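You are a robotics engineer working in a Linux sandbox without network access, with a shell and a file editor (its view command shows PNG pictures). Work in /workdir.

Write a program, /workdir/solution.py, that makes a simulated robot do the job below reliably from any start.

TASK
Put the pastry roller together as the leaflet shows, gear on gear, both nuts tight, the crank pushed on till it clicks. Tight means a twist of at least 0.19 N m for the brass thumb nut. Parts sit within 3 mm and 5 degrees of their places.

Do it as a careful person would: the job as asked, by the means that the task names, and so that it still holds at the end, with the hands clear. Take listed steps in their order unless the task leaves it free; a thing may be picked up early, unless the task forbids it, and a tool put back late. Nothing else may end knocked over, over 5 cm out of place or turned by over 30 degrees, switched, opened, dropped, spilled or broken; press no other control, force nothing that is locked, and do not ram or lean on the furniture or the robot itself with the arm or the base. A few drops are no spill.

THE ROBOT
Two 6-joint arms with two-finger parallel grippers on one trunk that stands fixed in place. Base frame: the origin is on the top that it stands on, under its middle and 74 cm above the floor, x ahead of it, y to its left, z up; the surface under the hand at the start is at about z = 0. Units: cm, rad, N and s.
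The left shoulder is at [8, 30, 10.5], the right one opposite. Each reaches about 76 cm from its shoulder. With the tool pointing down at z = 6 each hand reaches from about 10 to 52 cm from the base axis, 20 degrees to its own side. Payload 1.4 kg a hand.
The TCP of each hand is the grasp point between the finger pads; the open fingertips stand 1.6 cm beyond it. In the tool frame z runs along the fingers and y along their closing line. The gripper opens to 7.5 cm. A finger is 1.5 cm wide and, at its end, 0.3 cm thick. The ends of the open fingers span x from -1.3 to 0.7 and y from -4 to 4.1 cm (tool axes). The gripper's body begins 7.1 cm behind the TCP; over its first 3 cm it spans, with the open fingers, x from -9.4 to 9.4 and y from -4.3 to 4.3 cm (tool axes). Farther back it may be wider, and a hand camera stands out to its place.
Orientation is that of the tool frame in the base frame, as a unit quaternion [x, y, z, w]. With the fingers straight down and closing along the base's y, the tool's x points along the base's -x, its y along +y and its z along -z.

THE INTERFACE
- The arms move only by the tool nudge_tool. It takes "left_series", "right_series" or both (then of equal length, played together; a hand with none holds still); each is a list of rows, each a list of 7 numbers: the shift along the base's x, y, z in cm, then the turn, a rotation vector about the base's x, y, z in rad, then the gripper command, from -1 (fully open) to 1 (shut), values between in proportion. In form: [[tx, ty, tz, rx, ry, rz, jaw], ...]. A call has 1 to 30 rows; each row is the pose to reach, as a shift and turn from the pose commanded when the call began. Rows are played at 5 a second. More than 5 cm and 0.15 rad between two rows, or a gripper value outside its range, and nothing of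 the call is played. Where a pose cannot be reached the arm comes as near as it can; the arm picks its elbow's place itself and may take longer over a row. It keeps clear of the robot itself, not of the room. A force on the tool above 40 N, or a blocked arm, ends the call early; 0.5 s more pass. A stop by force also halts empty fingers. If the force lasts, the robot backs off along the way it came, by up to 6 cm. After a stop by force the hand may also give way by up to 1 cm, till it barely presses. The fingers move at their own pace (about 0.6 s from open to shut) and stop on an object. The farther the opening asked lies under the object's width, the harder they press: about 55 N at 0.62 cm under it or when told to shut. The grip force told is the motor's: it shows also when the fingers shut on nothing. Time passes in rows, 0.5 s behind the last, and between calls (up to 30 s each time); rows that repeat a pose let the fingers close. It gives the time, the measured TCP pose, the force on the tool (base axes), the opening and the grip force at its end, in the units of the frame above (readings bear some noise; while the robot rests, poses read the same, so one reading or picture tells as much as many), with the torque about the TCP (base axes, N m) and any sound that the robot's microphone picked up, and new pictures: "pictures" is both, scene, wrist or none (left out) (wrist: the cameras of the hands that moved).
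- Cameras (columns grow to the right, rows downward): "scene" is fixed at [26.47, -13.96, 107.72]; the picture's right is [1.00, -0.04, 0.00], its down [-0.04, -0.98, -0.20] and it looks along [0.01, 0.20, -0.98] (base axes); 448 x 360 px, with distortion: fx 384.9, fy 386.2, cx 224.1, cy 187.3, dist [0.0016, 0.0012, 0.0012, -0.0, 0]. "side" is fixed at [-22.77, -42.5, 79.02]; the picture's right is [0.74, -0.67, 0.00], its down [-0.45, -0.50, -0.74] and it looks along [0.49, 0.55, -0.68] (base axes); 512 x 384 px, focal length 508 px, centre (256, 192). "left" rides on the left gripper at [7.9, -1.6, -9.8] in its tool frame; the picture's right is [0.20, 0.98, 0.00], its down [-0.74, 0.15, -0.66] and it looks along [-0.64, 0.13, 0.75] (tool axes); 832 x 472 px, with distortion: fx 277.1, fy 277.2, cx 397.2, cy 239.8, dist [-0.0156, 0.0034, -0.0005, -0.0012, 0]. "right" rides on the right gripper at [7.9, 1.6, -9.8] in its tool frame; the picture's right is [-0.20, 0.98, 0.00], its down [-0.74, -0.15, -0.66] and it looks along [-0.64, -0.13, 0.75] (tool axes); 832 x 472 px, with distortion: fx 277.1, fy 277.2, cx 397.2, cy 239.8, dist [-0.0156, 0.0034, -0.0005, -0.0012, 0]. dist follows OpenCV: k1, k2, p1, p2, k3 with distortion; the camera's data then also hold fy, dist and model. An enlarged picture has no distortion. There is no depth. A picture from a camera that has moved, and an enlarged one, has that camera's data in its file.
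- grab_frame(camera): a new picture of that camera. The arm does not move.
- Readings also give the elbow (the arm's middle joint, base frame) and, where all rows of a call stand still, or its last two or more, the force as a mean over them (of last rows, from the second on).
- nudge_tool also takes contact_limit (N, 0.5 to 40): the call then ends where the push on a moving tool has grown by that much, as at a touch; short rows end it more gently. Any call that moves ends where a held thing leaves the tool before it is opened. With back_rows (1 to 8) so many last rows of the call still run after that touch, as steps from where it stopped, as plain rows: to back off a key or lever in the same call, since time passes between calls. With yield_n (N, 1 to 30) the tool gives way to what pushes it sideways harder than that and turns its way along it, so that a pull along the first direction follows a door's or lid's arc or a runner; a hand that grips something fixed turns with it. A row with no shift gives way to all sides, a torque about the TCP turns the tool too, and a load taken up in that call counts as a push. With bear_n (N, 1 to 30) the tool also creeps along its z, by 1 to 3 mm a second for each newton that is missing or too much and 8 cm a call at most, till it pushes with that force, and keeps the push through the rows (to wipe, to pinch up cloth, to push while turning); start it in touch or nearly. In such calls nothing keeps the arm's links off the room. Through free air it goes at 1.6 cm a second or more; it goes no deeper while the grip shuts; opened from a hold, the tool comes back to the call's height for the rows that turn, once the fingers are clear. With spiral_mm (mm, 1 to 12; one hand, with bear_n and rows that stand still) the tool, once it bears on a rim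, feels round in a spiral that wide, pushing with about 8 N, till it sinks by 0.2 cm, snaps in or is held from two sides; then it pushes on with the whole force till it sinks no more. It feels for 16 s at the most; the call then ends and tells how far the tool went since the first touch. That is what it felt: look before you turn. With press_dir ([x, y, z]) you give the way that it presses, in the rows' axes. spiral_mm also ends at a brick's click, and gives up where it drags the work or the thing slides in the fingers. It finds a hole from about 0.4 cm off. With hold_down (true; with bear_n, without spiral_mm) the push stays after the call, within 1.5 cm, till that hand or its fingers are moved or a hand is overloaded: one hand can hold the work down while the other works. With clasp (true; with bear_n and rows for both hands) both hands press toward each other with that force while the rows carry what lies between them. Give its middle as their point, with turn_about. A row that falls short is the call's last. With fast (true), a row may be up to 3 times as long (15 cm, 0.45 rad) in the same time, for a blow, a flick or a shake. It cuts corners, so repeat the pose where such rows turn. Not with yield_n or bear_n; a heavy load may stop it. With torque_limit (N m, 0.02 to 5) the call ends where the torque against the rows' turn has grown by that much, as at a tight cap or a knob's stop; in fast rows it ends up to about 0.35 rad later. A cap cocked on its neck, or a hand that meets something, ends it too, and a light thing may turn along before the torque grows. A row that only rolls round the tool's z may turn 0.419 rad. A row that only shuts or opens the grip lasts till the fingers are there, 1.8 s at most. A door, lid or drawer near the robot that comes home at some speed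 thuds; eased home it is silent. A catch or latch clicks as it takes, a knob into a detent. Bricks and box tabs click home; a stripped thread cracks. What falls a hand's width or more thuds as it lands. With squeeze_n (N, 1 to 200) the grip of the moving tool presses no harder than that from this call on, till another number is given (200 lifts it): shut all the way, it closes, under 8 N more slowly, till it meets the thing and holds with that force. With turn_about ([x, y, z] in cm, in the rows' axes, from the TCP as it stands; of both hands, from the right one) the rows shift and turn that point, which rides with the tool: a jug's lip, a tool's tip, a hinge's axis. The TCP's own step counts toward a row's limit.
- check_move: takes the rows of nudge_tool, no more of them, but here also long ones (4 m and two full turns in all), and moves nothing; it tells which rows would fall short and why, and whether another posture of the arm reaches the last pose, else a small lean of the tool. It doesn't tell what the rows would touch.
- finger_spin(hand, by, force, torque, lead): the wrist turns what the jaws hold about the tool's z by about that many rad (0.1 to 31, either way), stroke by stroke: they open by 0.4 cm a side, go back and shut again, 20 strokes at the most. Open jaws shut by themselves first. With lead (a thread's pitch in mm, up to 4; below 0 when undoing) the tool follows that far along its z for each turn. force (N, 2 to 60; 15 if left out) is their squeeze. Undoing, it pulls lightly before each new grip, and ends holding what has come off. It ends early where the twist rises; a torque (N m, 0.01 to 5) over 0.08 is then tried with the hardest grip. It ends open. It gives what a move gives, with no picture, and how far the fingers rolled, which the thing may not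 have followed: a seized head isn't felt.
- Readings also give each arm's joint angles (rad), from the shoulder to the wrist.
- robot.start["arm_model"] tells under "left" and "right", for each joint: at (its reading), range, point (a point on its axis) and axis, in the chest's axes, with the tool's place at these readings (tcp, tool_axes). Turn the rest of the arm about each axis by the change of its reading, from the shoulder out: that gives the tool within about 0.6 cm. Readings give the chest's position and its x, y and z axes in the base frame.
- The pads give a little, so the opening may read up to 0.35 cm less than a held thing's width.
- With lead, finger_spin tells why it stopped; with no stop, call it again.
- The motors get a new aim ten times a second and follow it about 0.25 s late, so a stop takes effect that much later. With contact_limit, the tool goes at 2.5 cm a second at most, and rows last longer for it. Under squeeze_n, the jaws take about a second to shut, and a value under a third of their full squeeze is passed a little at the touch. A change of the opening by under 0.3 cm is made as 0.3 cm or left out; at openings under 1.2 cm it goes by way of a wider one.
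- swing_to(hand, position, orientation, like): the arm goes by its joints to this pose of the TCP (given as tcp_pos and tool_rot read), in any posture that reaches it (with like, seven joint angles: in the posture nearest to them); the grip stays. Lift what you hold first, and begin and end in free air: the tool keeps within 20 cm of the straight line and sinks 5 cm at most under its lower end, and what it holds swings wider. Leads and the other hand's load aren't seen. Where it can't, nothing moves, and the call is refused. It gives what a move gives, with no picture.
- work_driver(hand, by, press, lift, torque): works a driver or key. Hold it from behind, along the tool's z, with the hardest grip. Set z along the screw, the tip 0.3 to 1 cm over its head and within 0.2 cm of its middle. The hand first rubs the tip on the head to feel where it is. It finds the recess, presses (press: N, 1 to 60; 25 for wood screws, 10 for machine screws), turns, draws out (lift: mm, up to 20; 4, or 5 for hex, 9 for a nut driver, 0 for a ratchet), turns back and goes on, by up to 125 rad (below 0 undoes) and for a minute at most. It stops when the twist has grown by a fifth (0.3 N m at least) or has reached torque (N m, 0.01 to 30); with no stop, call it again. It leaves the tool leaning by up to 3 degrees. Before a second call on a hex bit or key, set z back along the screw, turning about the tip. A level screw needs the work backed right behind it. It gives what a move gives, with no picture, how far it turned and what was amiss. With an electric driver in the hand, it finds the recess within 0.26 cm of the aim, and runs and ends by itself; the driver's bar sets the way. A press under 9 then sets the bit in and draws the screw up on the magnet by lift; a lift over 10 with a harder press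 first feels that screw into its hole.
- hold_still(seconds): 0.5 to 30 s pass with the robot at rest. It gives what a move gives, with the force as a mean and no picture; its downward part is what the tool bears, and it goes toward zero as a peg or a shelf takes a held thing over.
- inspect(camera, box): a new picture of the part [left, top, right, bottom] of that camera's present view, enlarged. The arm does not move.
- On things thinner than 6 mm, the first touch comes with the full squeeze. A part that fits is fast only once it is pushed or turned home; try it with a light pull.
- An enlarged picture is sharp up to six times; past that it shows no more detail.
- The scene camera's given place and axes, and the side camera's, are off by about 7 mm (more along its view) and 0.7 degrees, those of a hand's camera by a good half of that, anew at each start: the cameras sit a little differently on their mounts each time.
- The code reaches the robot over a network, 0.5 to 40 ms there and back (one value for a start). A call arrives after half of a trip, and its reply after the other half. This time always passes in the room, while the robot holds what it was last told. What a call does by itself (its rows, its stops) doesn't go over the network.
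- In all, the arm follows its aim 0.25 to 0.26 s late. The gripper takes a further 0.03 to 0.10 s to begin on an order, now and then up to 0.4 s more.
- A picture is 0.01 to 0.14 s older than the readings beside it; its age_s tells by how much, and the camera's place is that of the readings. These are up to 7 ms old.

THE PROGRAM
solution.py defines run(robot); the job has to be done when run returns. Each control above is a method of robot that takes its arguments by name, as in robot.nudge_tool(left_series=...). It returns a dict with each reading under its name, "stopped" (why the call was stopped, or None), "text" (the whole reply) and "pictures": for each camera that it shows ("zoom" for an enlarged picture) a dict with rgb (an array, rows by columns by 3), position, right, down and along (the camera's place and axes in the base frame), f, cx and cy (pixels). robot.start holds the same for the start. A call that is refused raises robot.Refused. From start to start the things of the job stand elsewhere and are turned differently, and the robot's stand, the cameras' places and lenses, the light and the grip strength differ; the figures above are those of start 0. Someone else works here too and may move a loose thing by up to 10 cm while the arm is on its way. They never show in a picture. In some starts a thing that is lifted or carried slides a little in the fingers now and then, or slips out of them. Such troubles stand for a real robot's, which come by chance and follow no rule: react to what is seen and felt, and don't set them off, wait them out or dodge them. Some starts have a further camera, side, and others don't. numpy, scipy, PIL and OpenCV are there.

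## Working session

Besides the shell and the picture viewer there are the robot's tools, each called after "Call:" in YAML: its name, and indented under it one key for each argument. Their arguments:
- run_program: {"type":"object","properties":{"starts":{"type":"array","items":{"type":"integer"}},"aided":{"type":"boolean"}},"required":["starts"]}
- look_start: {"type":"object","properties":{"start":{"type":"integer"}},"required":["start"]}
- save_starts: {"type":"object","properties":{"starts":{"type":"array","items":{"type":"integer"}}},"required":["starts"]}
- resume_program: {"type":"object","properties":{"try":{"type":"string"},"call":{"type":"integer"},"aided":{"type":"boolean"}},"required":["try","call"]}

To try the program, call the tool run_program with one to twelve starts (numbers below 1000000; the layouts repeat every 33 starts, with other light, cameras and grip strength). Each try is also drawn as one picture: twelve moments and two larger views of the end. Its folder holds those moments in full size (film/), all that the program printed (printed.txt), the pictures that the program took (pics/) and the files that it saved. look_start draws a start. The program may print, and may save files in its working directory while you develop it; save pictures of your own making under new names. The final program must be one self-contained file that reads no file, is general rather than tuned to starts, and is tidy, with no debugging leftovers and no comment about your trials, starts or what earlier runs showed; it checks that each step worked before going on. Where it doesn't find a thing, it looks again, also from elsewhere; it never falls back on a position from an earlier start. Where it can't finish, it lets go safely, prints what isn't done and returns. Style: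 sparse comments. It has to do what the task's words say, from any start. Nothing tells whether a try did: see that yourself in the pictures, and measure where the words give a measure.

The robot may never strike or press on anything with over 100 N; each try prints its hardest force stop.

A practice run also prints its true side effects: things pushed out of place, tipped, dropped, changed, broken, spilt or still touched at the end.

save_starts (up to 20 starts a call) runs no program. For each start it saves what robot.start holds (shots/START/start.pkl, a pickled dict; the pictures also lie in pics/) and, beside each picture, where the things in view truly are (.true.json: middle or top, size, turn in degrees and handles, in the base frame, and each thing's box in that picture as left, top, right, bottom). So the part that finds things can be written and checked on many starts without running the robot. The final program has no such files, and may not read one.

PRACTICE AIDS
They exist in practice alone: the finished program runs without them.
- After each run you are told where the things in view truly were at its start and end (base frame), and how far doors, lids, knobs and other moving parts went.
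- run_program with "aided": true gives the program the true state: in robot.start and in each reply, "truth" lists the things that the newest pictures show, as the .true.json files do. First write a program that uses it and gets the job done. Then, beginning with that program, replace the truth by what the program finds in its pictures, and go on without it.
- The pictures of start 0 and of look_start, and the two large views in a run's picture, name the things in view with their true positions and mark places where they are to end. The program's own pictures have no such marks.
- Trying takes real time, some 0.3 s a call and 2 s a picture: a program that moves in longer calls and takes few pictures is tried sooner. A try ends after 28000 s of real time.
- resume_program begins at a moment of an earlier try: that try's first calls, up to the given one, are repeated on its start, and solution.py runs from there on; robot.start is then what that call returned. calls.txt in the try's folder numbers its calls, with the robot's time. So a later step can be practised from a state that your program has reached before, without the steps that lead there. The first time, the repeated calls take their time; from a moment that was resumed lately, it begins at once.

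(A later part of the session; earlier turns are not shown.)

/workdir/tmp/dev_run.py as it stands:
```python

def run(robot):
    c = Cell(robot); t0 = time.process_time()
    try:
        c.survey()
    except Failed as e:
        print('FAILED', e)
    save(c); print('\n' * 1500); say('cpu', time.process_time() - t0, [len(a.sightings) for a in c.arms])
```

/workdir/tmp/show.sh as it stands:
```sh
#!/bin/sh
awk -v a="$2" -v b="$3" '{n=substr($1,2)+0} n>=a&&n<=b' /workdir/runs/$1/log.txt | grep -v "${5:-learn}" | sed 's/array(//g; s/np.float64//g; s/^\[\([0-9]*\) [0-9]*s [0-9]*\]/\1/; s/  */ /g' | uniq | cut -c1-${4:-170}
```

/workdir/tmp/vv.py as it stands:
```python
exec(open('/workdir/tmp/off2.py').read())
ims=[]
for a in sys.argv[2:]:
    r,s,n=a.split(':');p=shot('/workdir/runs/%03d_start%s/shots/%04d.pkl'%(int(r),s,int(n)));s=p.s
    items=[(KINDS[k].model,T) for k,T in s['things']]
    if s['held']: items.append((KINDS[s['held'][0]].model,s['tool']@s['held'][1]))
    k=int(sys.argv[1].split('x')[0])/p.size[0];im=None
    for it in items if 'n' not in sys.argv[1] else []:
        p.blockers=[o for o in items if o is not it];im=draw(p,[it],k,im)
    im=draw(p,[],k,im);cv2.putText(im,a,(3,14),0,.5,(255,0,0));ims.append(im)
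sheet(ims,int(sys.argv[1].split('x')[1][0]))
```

```bash
cd /workdir; tmp/show.sh 032_start26 262 290 170 'learn\|ALL\|saved'; grep -h "out of reach" runs/0*/log.txt runs/0*/printed.txt | cut -c1-330 | sed 's/approached as far as the arm can//; s/(1 is at the shoulder)//g' | tail -12; cat tmp/c8.py; python tmp/vv.py 500x3n 32:26:287 32:26:289 32:26:302 ||  ls runs/032_start26/shots | awk '$1>"0270"&&$1<"0305"' | tr '\n' ' '
```

```text
265 see_held 0.09666666666666666 0.67 [-0. 0.02 -0.01 0.3 -0.09 0.04] 201
265 see_frame [(0.2), (0.41)] [-0.55 0.15 0.03 -0.07 0.14 -0.07]
265 lowest [0.57 0.57 0.57 0.57 0.57 0.57 0.57 0.57 0.57 0.57] 0.45496751945565905
267 see_held 0.043333333333333335 0.61 [-0. 0.01 -0.01 0.11 0.01 0.06] 182
267 see_frame [(0.44)] [ 0.09 -0.01 0. 0.07 -0.02 0.31]
268 before [-0.02 0.01 5.56]
269 after [ 0.01 -0.03 4.33] [2.9, -1.5, 1.6]
269 lowest [0.58 0.58 0.58 0.58 0.58 0.58 0.58 0.58 0.58 0.58] 0.45123003514078697
269 seated 0.0
270 after [-0.01 0.02 2.29] [3.2, -1.9, 1.4]
271 after [-0.1 -0.06 0.02] [2.9, -0.3, 2.5]
274 gauge spacer 0.62 [-0.01 0.08 0.14 -0.27 -0.34 0.26] [ 0.05 -0.09 -0.12]
274 FETCH short roller left [-0.34 0. 0.54] [ 0.34 0. -0.94] [-10. 0. 0.] False
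276 confirm short roller 0.56 0.78 [-0.17 -0.1 0.65 0. 0. -0.01]
279 gripped 3.53 [ 0.14 -0.09 0.07]
280 see_held 0.15 0.64 [-0.1 -0.01 0.12 0.02 -0.11 0.3 ] 126
281 lowest [0.81 0.81 0.81 0.81 0.81 0.81 0.81 0.81 0.81 0.81] 0.09385459125531104
285 see_held 0.09666666666666666 0.77 [ 0. 0.02 0.02 -0.03 -0.09 0.11] 152
285 see_frame [(0.49), (0.5)] [-0.61 -0.01 -0.04 0.31 -0.25 -0.47]
285 lowest [0.79 0.79 0.79 0.79 0.79 0.79 0.79 0.79 0.79 0.79] 0.08373361863848983
287 see_held 0.043333333333333335 0.74 [ 0. -0.01 0. 0.01 0.01 -0.04] 146
287 see_frame [(0.38)] [-0.01 -0.05 0.01 -0.18 0.07 0. ]
290 before [-0.01 -0.02 2.81]
[524 1250s 1920]   note 3 1.3 ["left hand out of reach, : row 1 (row 1: the arm can't take that pose from this posture; short by 0.0 cm and 0.07 rad)"] {}
[302 777s 1050]   note 13 0.7 ["left hand out of reach, : row 1 (row 1: the arm would meet the robot's body; short by 0.4 cm and 0.017 rad)"] {}
[548 1331s 1877]   note 3 1.4 ["left hand out of reach, : row 1 (row 1: the arm can't take that pose from this posture; short by 0.0 cm and 0.052 rad)"] {}
[644 1498s 2172]   note 3 1.8 ["left hand out of reach, : row 1 (row 1: the arm can't take that pose from this posture; short by 0.0 cm and 0.07 rad)"] {}
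[407 1098s 1279]   note 23 6.0 ['left hand out of reach, : row 10 (row 10: joint 6 at its end ; short by 0.4 cm and 0.017 rad)'] {}
[734 1926s 2482]   note 19 0.9 ["left hand out of reach, : row 1 (row 1: the arm would meet the robot's body; short by 0.4 cm and 0.017 rad)"] {}
[771 2036s 2588]   note 13 4.9 ["left hand out of reach, : row 11 (row 11: the arm would meet the robot's body; short by 0.3 cm and 0.105 rad)"] {}
[773 2037s 2589]   note 19 0.8 ["left hand out of reach, : row 1 (row 1: the arm would meet the robot's body; short by 0.5 cm and 0.017 rad)"] {}
[609 1538s 2128]   note 2 0.7 ['right hand out of reach, : row 1 (row 1: joint 4 at its end ; short by 0.4 cm and 0.017 rad)', 'heard: snap'] {'heard': 'snap'}
[612 1541s 2139]   note 6 0.8 ['right hand out of reach, : row 1 (row 1: joint 4 at its end ; short by 0.4 cm and 0.017 rad)'] {}
[376 966s 110]   short 19 1.5 ["left hand out of reach, : row 4 (row 4: the arm would meet the robot's body; short by 1.1 cm and 0.0 rad)", "left joints allow a turn about the tool's z of: [1.745, 0.0]"] ['stopped', 'text', 'time', 'chest position', 'chest axes', 'truth', 'pictures']
left hand out of reach, : row 4 (row 4: the arm would meet the robot's body; short by 1.1 cm and 0.0 rad)
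exec(open('/workdir/tmp/t12.py').read().split("if __name__")[0])
say=print;ims=[]
for a in sys.argv[1:]:
    r,s,n,d=a.split(':');run=f'0{r}_start{s}';n=int(n)
    c,arm,p=setup(run,n);part=arm.held;T0=part.pose
    print(a,part.kind.name,see_held(c,arm,float(d),p))
    x=min([x for x in tl(p.s) if x['name']==TN[part.kind.name] or 'roller' in x['name'] and 'roller' in part.kind.name] or [dict(centre=[0,0,0])],key=lambda x:norm(np.array(x['centre'])-part.centre))
    print('  err',part.centre-x['centre'],'true tilt',x.get('tilt'),'tilt',np.arccos(part.pose[2,2])/DEG)
    k=500/p.size[0];ims.append(draw(p,[(part.model,part.pose),(part.model,T0)],k))
sheet(ims,3)
0274.pkl 0276.pkl 0280.pkl 0284.pkl 0285.pkl 0287.pkl 0301.pkl 0302.pkl Traceback (most recent call last):
  File "/workdir/tmp/vv.py", line 4, in <module>
    r,s,n=a.split(':');p=shot('/workdir/runs/%03d_start%s/shots/%04d.pkl'%(int(r),s,int(n)));s=p.s
                         ~~~~^^^^^^^^^^^^^^^^^^^^^^^^^^^^^^^^^^^^^^^^^^^^^^^^^^^^^^^^^^^^^^^
  File "<string>", line 15, in shot
FileNotFoundError: [Errno 2] No such file or directory: '/workdir/runs/032_start26/shots/0289.pkl'
```

```bash
cd /workdir; cat tmp/t12.py; cat tmp/c6.py; cd /workdir; python tmp/c6.py 32:26:285:0.4 32:26:287:0.08 32:26:302:0.4
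```

```text
exec(open('/workdir/tmp/off2.py').read())
import re
FOUND=[]
def say(*a):
    if a[0]=="see_frame": FOUND.append(max(a[1]))
TN={'bearing':'brass bearing','spacer':'spacer block','pressure block':'pressure block','cap':'cheek cap','nut':'brass thumb nut','feed table':'feed table','crank':'crank','long roller':'long-axle roller','short roller':'short-axle roller'}
def tl(s): t=s['truth'] or [];return t if isinstance(t,list) else t['things']
def setup(run,n):
    """cell as it was before picture n"""
    c=state([f for f in laststate(run) if int(f.split('_')[-1][:-4])<=n][-1]);p=shot(f'/workdir/runs/{run}/shots/%04d.pkl'%n,c);s=p.s
    for a in c.arms: a.held=None
    arm=p.arm;arm.q=arm.goal=s['q'];arm.opening=s['opening'];F=c.frame.pose=s['things'][0][1]
    c.parts=[Thing(KINDS[k],T) for k,T in s['things'][1:]]
    for t in c.parts:
        if any(norm((inv(F)@t.pose)[:3,3]-x.pose[:3,3])<.01 for x in SEATS): t.seat=inv(F)@t.pose
    if s['held']:
        arm.held=Thing(KINDS[s['held'][0]],s['tool']@s['held'][1]);arm.grip=s['held'][1].copy();c.parts.append(arm.held)
    c.join(c.parts[0],c.parts[0].seat)
    return c,arm,p
def sees(run):
    L=open(f'/workdir/runs/{run}/log.txt').read()
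    a=sorted({int(x) for x in re.findall(r'\[(\d+) \S+ \S+\] see_held',L)}&{int(x) for x in re.findall(r'\[(\d+) \S+ \S+\] see_frame',L)})
    return [(n,.4 if re.search(r'\[%d \S+ \S+\] see_held 0.09'%n,L) else .08 if re.search(r'\[%d \S+ \S+\] see_held 0.04'%n,L) else .2) for n in a]
def trueframe(run,s):
    F=[x for x in tl(s) if 'frame' in x['name']]
    if not F: return None
    last=[pickle.load(open(f,'rb')) for f in sorted(glob.glob(f'/workdir/runs/{run}/shots/*.pkl'))[-40:]] if run not in CACHE else CACHE[run];CACHE[run]=last
    yaw=F[0]['yaw']*DEG
    for z in last:
        B=[x['centre'] for x in tl(z) if x['name'] in('cheek cap','spacer block','brass bearing') and x['centre'][2]>6]
        if len(B)==6:
            B=np.array(B)[:,:2];side=np.sign((B-B.mean(0))@[np.cos(yaw),np.sin(yaw)]);d=side@B;y=np.arctan2(d[1],d[0])
            if abs(wrap(y-yaw))<.6*DEG: yaw=y
            break
    return flat(*F[0]['centre'][:2],yaw,FEET)
CACHE={}
def seat0(c,part): return min((x for x in SEATS if x.kind is part.kind),key=lambda x:norm((c.frame.pose@x.pose)[:3,3]-part.centre))
def evaluate(run,kinds=None):
    out=[];carry=None
    for n,doubt in sees(run):
        c,arm,p=setup(run,n);part=arm.held
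        if kinds and part.kind.name not in kinds: continue
        Ft=trueframe(run,p.s);cand=[x['centre'] for x in tl(p.s) if x['name']==TN[part.kind.name]]
        if doubt==.4:
            m=(c.frame.pose@seat0(c,part).pose)[:3,3];r=m-arm.camera[:3,3];c.place_frame(shift(r*(FEET+seat0(c,part).pose[2,3]-m[2])/r[2])@c.frame.pose)
        elif carry: c.place_frame(carry[0]);arm.grip=carry[1]
        seat=min((x for x in SEATS if x.kind is part.kind),key=lambda x:norm((c.frame.pose@x.pose)[:3,3]-part.centre))
        f=Fitting.__new__(Fitting);f.cell,f.arm,f.seat,f.part,f.twin,f.level=c,arm,seat,part,np.eye(4),FEET;arm.look=lambda *a:p
        f.pictures=carry[2] if doubt!=.4 and carry else []
        try: f.see(doubt)
        except Failed: continue
        carry=c.frame.pose,arm.grip,f.pictures
        if Ft is None or not cand or doubt==.4: continue
        ct=min(cand,key=lambda x:norm(np.array(x)-part.centre))
        e=apply(inv(c.frame.pose),part.centre[None])[0]-apply(inv(Ft),np.array([ct]))[0]
        ray=unit(inv(c.frame.pose)[:3,:3]@(part.centre-arm.camera[:3,3]))
        out.append((part.kind.name,run[-2:],n,e,e@ray,norm(e-ray*(e@ray))))
    return out
if __name__=='__main__':
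    runs=sys.argv[2:];res=sum([evaluate(r,os.environ.get('KINDS','bearing,spacer,pressure block,cap,nut,feed table').split(',')) for r in runs],[])
    print("found",np.percentile(FOUND,[0,2,10,50]));pickle.dump(res,open(f'/workdir/tmp/res{sys.argv[1]}.pkl','wb'))
exec(open('/workdir/tmp/t12.py').read().split("if __name__")[0])
say=print;ims=[]
for a in sys.argv[1:]:
    r,s,n,d=a.split(':');run=f'0{r}_start{s}';n=int(n)
    c,arm,p=setup(run,n);part=arm.held;seat=seat0(c,part)
    f=Fitting.__new__(Fitting);f.cell,f.arm,f.seat,f.part,f.twin,f.level=c,arm,seat,part,np.eye(4),FEET;arm.look=lambda *a:p
    f.see(float(d));Ft=trueframe(run,p.s);ct=min([x['centre'] for x in tl(p.s) if x['name']==TN[part.kind.name]],key=lambda x:norm(np.array(x)-part.centre))
    print(a,'err',apply(inv(c.frame.pose),part.centre[None])[0]-apply(inv(Ft),np.array([ct]))[0],'ray',unit(inv(c.frame.pose)[:3,:3]@(part.centre-arm.camera[:3,3])))
    k=640/p.size[0];p.blockers=[(part.model,part.pose)];im=draw(p,[(c.assembly,c.frame.pose)],k);p.blockers=c.things();ims.append(draw(p,[(part.model,part.pose)],k,im))
sheet(ims,2)
see_held 0.09666666666666666 0.77 [ 0.     0.017  0.016 -0.034 -0.087  0.109] 152
see_frame [np.float64(0.42), np.float64(0.39)] [ 0.036 -0.14  -0.037 -0.37  -0.271 -0.192]
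32:26:285:0.4 err [ 0.062 -0.025  0.078] ray [ 0.82   0.028 -0.572]
see_held 0.043333333333333335 0.74 [ 0.    -0.006  0.     0.013  0.015 -0.041] 146
see_frame [np.float64(0.38)] [-0.008 -0.05   0.012 -0.182  0.066  0.002]
32:26:287:0.08 err [ 0.678 -0.005  0.047] ray [ 0.819  0.025 -0.574]
see_held 0.09666666666666666 0.22 [-0.022 -0.003  0.047  0.001 -0.32   0.542] 47
see_held 0.3 0.76 [0.002 0.004 0.069 0.274 6.948 0.114] 162
see_frame [np.float64(0.39), np.float64(0.39)] [-0.105  0.011 -0.013  0.06   0.108 -0.05 ]
32:26:302:0.4 err [0.785 0.059 0.005] ray [ 0.822  0.028 -0.568]
```

View /workdir/tmp/a.png

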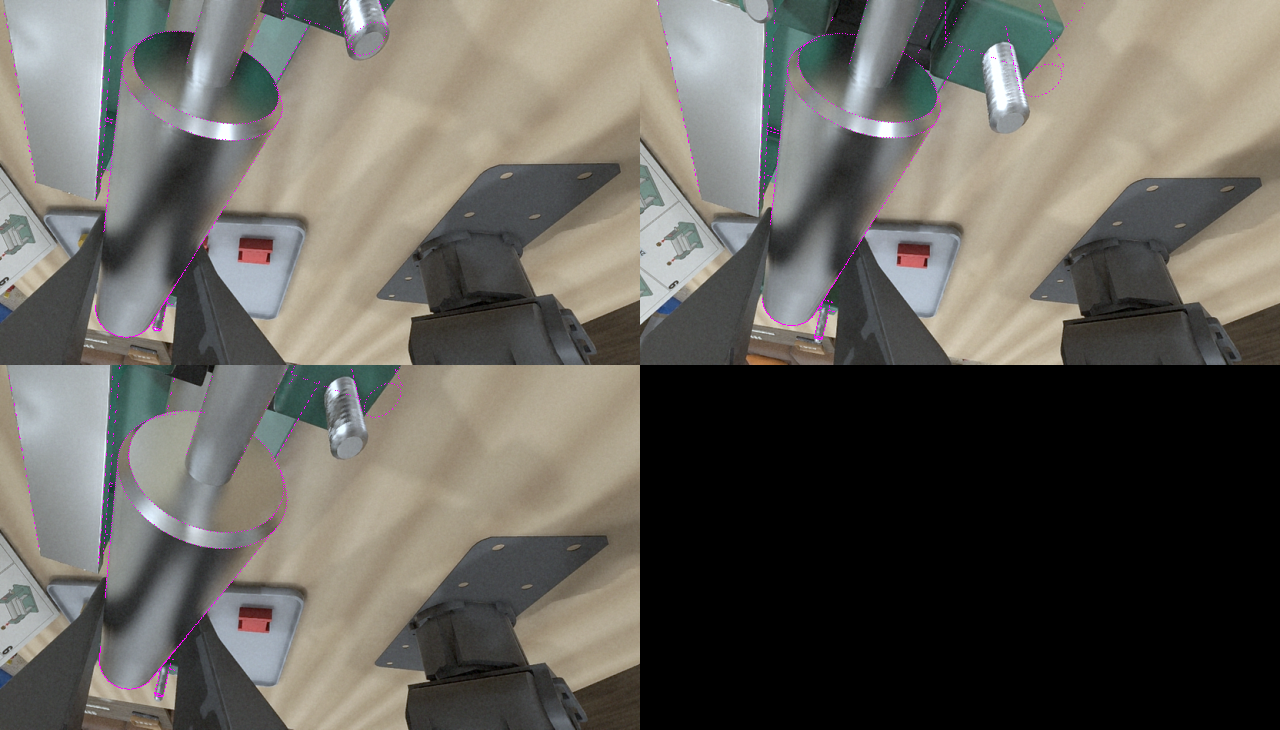

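```bash
cd /workdir && ls && wc -l src/*.py && cat build.sh && cat tmp/dev_base.py && cat tmp/x1.py
```

```text
__pycache__
build.sh
ex.py
kin.py
m_cal.py
m_cal2.py
m_frame.py
m_frame2.py
m_kp.py
m_parts.py
m_step.py
mont.py
pics
runs
shots
solution.py
src
start0
tmp
vis0.py
   171 src/1_geometry.py
   162 src/2_model.py
   221 src/3_shapes.py
   293 src/4_vision.py
   271 src/5_arm.py
   305 src/6_cell.py
   119 src/7_frame.py
   368 src/8_parts.py
   152 src/9_fasten.py
  2062 total
#!/bin/sh
cd /workdir
if [ "$1" = final ]; then cat src/*.py > solution.py; else cat src/*.py tmp/dev_base.py ${1:-tmp/dev_run.py} > solution.py; fi
python -m py_compile solution.py


# ---- development only
import pickle, time, os, traceback
np.set_printoptions(precision=2, suppress=True, linewidth=200)
NAMES={'brass bearing':'bearing','spacer block':'spacer','pressure block':'pressure block','long-axle roller':'long roller','short-axle roller':'short roller','feed table':'feed table','cheek cap':'cap','crank':'crank','brass thumb nut':'nut','dough roller frame':'frame'}
LOG = {'calls': 0, 'time': 0.0, 'pics': [], 'truth': None}
_call, _look = Cell.call, Arm.look
def call(self, name, **kw):
    r = _call(self, name, **kw); LOG['calls'] += 1; before = LOG['time']; LOG['time'] = r.get('time', LOG['time'])
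    if name == 'nudge_tool':
        n = len(kw.get('left_series') or kw.get('right_series'))
        extra = [l for l in r['text'].split('\n') if l.strip() and not l.startswith(('left_', 'right_', 'time:', 'chest', 'truth'))]
        extra = [l for l in extra if 'joints allow' not in l]; keys = {k: r[k] for k in r if not k.startswith(('left', 'right', 'chest')) and k not in ('stopped', 'text', 'time', 'truth', 'pictures')}
        if LOG['time'] - before < n * .2 + .35 or extra or keys: say('  note', n, round(LOG['time'] - before, 2), extra, keys)
    for k, p in (r.get('pictures') or {}).items(): LOG['last'] = p
    if r.get('truth'): LOG['truth'] = r['truth']
    if r.get('stopped') or 'ound' in str(r.get('text'))and 'sound' in str(r.get('text')).lower(): say('  !', name, r.get('stopped'), [l for l in r['text'].split('\n') if 'sound' in l.lower()])
    return r
def look(self, *a, **k):
    p = _look(self, *a, **k); n = len(LOG['pics']); LOG['pics'].append(n); p.number = LOG['calls']
    os.makedirs('shots', exist_ok=True)
    d = dict(LOG['last']); d['rgb'] = cv2.imencode('.png', np.asarray(d['rgb'], np.uint8))[1]
    pickle.dump(dict(data=d, side=self.side, q=self.q, opening=self.opening, camera=self.camera, tool=self.tool, white=self.white, truth=LOG['last'] and LOG['truth'],
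        held=self.held and (self.held.kind.name, self.grip), things=[(t.kind.name, t.pose) for t in [self.cell.frame] + self.cell.parts if t and t is not self.held]), open('shots/%04d.pkl' % LOG['calls'], 'wb'))
    return p
Cell.call, Arm.look = call, look
T0 = time.time()
def say(*a):
    with open('log.txt', 'a') as f: print('[%d %.0fs %.0f]' % (LOG['calls'], LOG['time'], time.time() - T0), *a, file=f)
_print = print
def print(*a, **k):
    _print(*a, **k)
    if 'file' not in k: say('PRINT', *a)
def save(c, name=''):
    th = lambda t: {**{k: v for k, v in t.__dict__.items() if k not in ('kind', 'model')}, 'kind': t.kind.name}
    keep = 'errors goal aim lead trim width grip hold_width white given_mount used lens base'.split()
    st = dict(frame=th(c.frame), trays=[th(t) for t in c.trays], parts=[th(t) for t in c.parts], calls=LOG['calls'], pegs=[T for _, T in c.pegs],
              arms=[{**{k: getattr(a, k) for k in keep}, 'q': a.q, 'opening': a.opening, 'held': a.held and c.parts.index(a.held)} for a in c.arms])
    pickle.dump(st, open('state_%d.pkl' % LOG['calls'], 'wb')); say('saved', name)
def restore(robot, path):
    st = pickle.load(open(path, 'rb')); now = robot.start
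    class Fake: start = pickle.load(open('/workdir/shots/0/start.pkl', 'rb'))
    c = Cell(Fake); c.robot = robot; c.fixtures = [TRUNK, FAR_SIDE]; LOG['calls'] = st['calls']
    def th(d):
        t = Thing(KINDS[d['kind']], d['pose']); t.__dict__.update({k: v for k, v in d.items() if k != 'kind'}); return t
    c.frame, c.trays, c.parts = th(st['frame']), [th(d) for d in st['trays']], [th(d) for d in st['parts']]
    for a, d in zip(c.arms, st['arms']):
        a.__dict__.update(d); a.calibrate(a.errors); a.held = None if d['held'] is None else c.parts[d['held']]
        a.housing = camera_model(a.given_mount); a.finger_sighting = True
    c.join(c.parts[0], c.parts[0].seat); c.pegs = [(PEGS, T) for T in st.get('pegs', [])]
    return c

def truth(c, *names):
    t = c.call('grab_frame', camera='scene').get('truth') or []
    t = t if isinstance(t, list) else t['things']
    F = [x for x in t if 'frame' in x['name']]
    if F:
        F = flat(*F[0]['centre'][:2], F[0]['yaw'] * DEG)
        print('   TRUE', '; '.join(f"{x['name'][-9:]} {apply(inv(F), np.array([x['centre']]))[0].round(1)} {x.get('foot_top_z')} t{x.get('tilt')}" for x in t if x['name'] in NAMES and np.all(np.abs(apply(inv(F), np.array([x['centre']]))[0][:2]) < (20, 8)) and 'frame' not in x['name']))

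_mount, _recover, _move_frame = mount, recover, move_frame
def truth_all(c):
    t = c.call('grab_frame', camera='scene').get('truth') or []
    t = t if isinstance(t, list) else t['things']
    say('   ALL', '; '.join(f"{x['name'][-9:]} {x['centre']} y{x['yaw']:.0f} t{x.get('tilt')}" for x in t if x['name'] in NAMES))
def move_frame(cell):
    say('survey', [len(a.sightings) for a in cell.arms], cell.frame.pose[:2, 3], round(heading(cell.frame.pose) / DEG, 1)); save(cell, 'survey')
    _move_frame(cell)
def mount(cell, seat):
    save(cell, 'SEAT %d' % SEATS.index(seat))
    _mount(cell, seat)
def recover(cell):
    truth_all(cell); save(cell, 'mishap'); _recover(cell)
```

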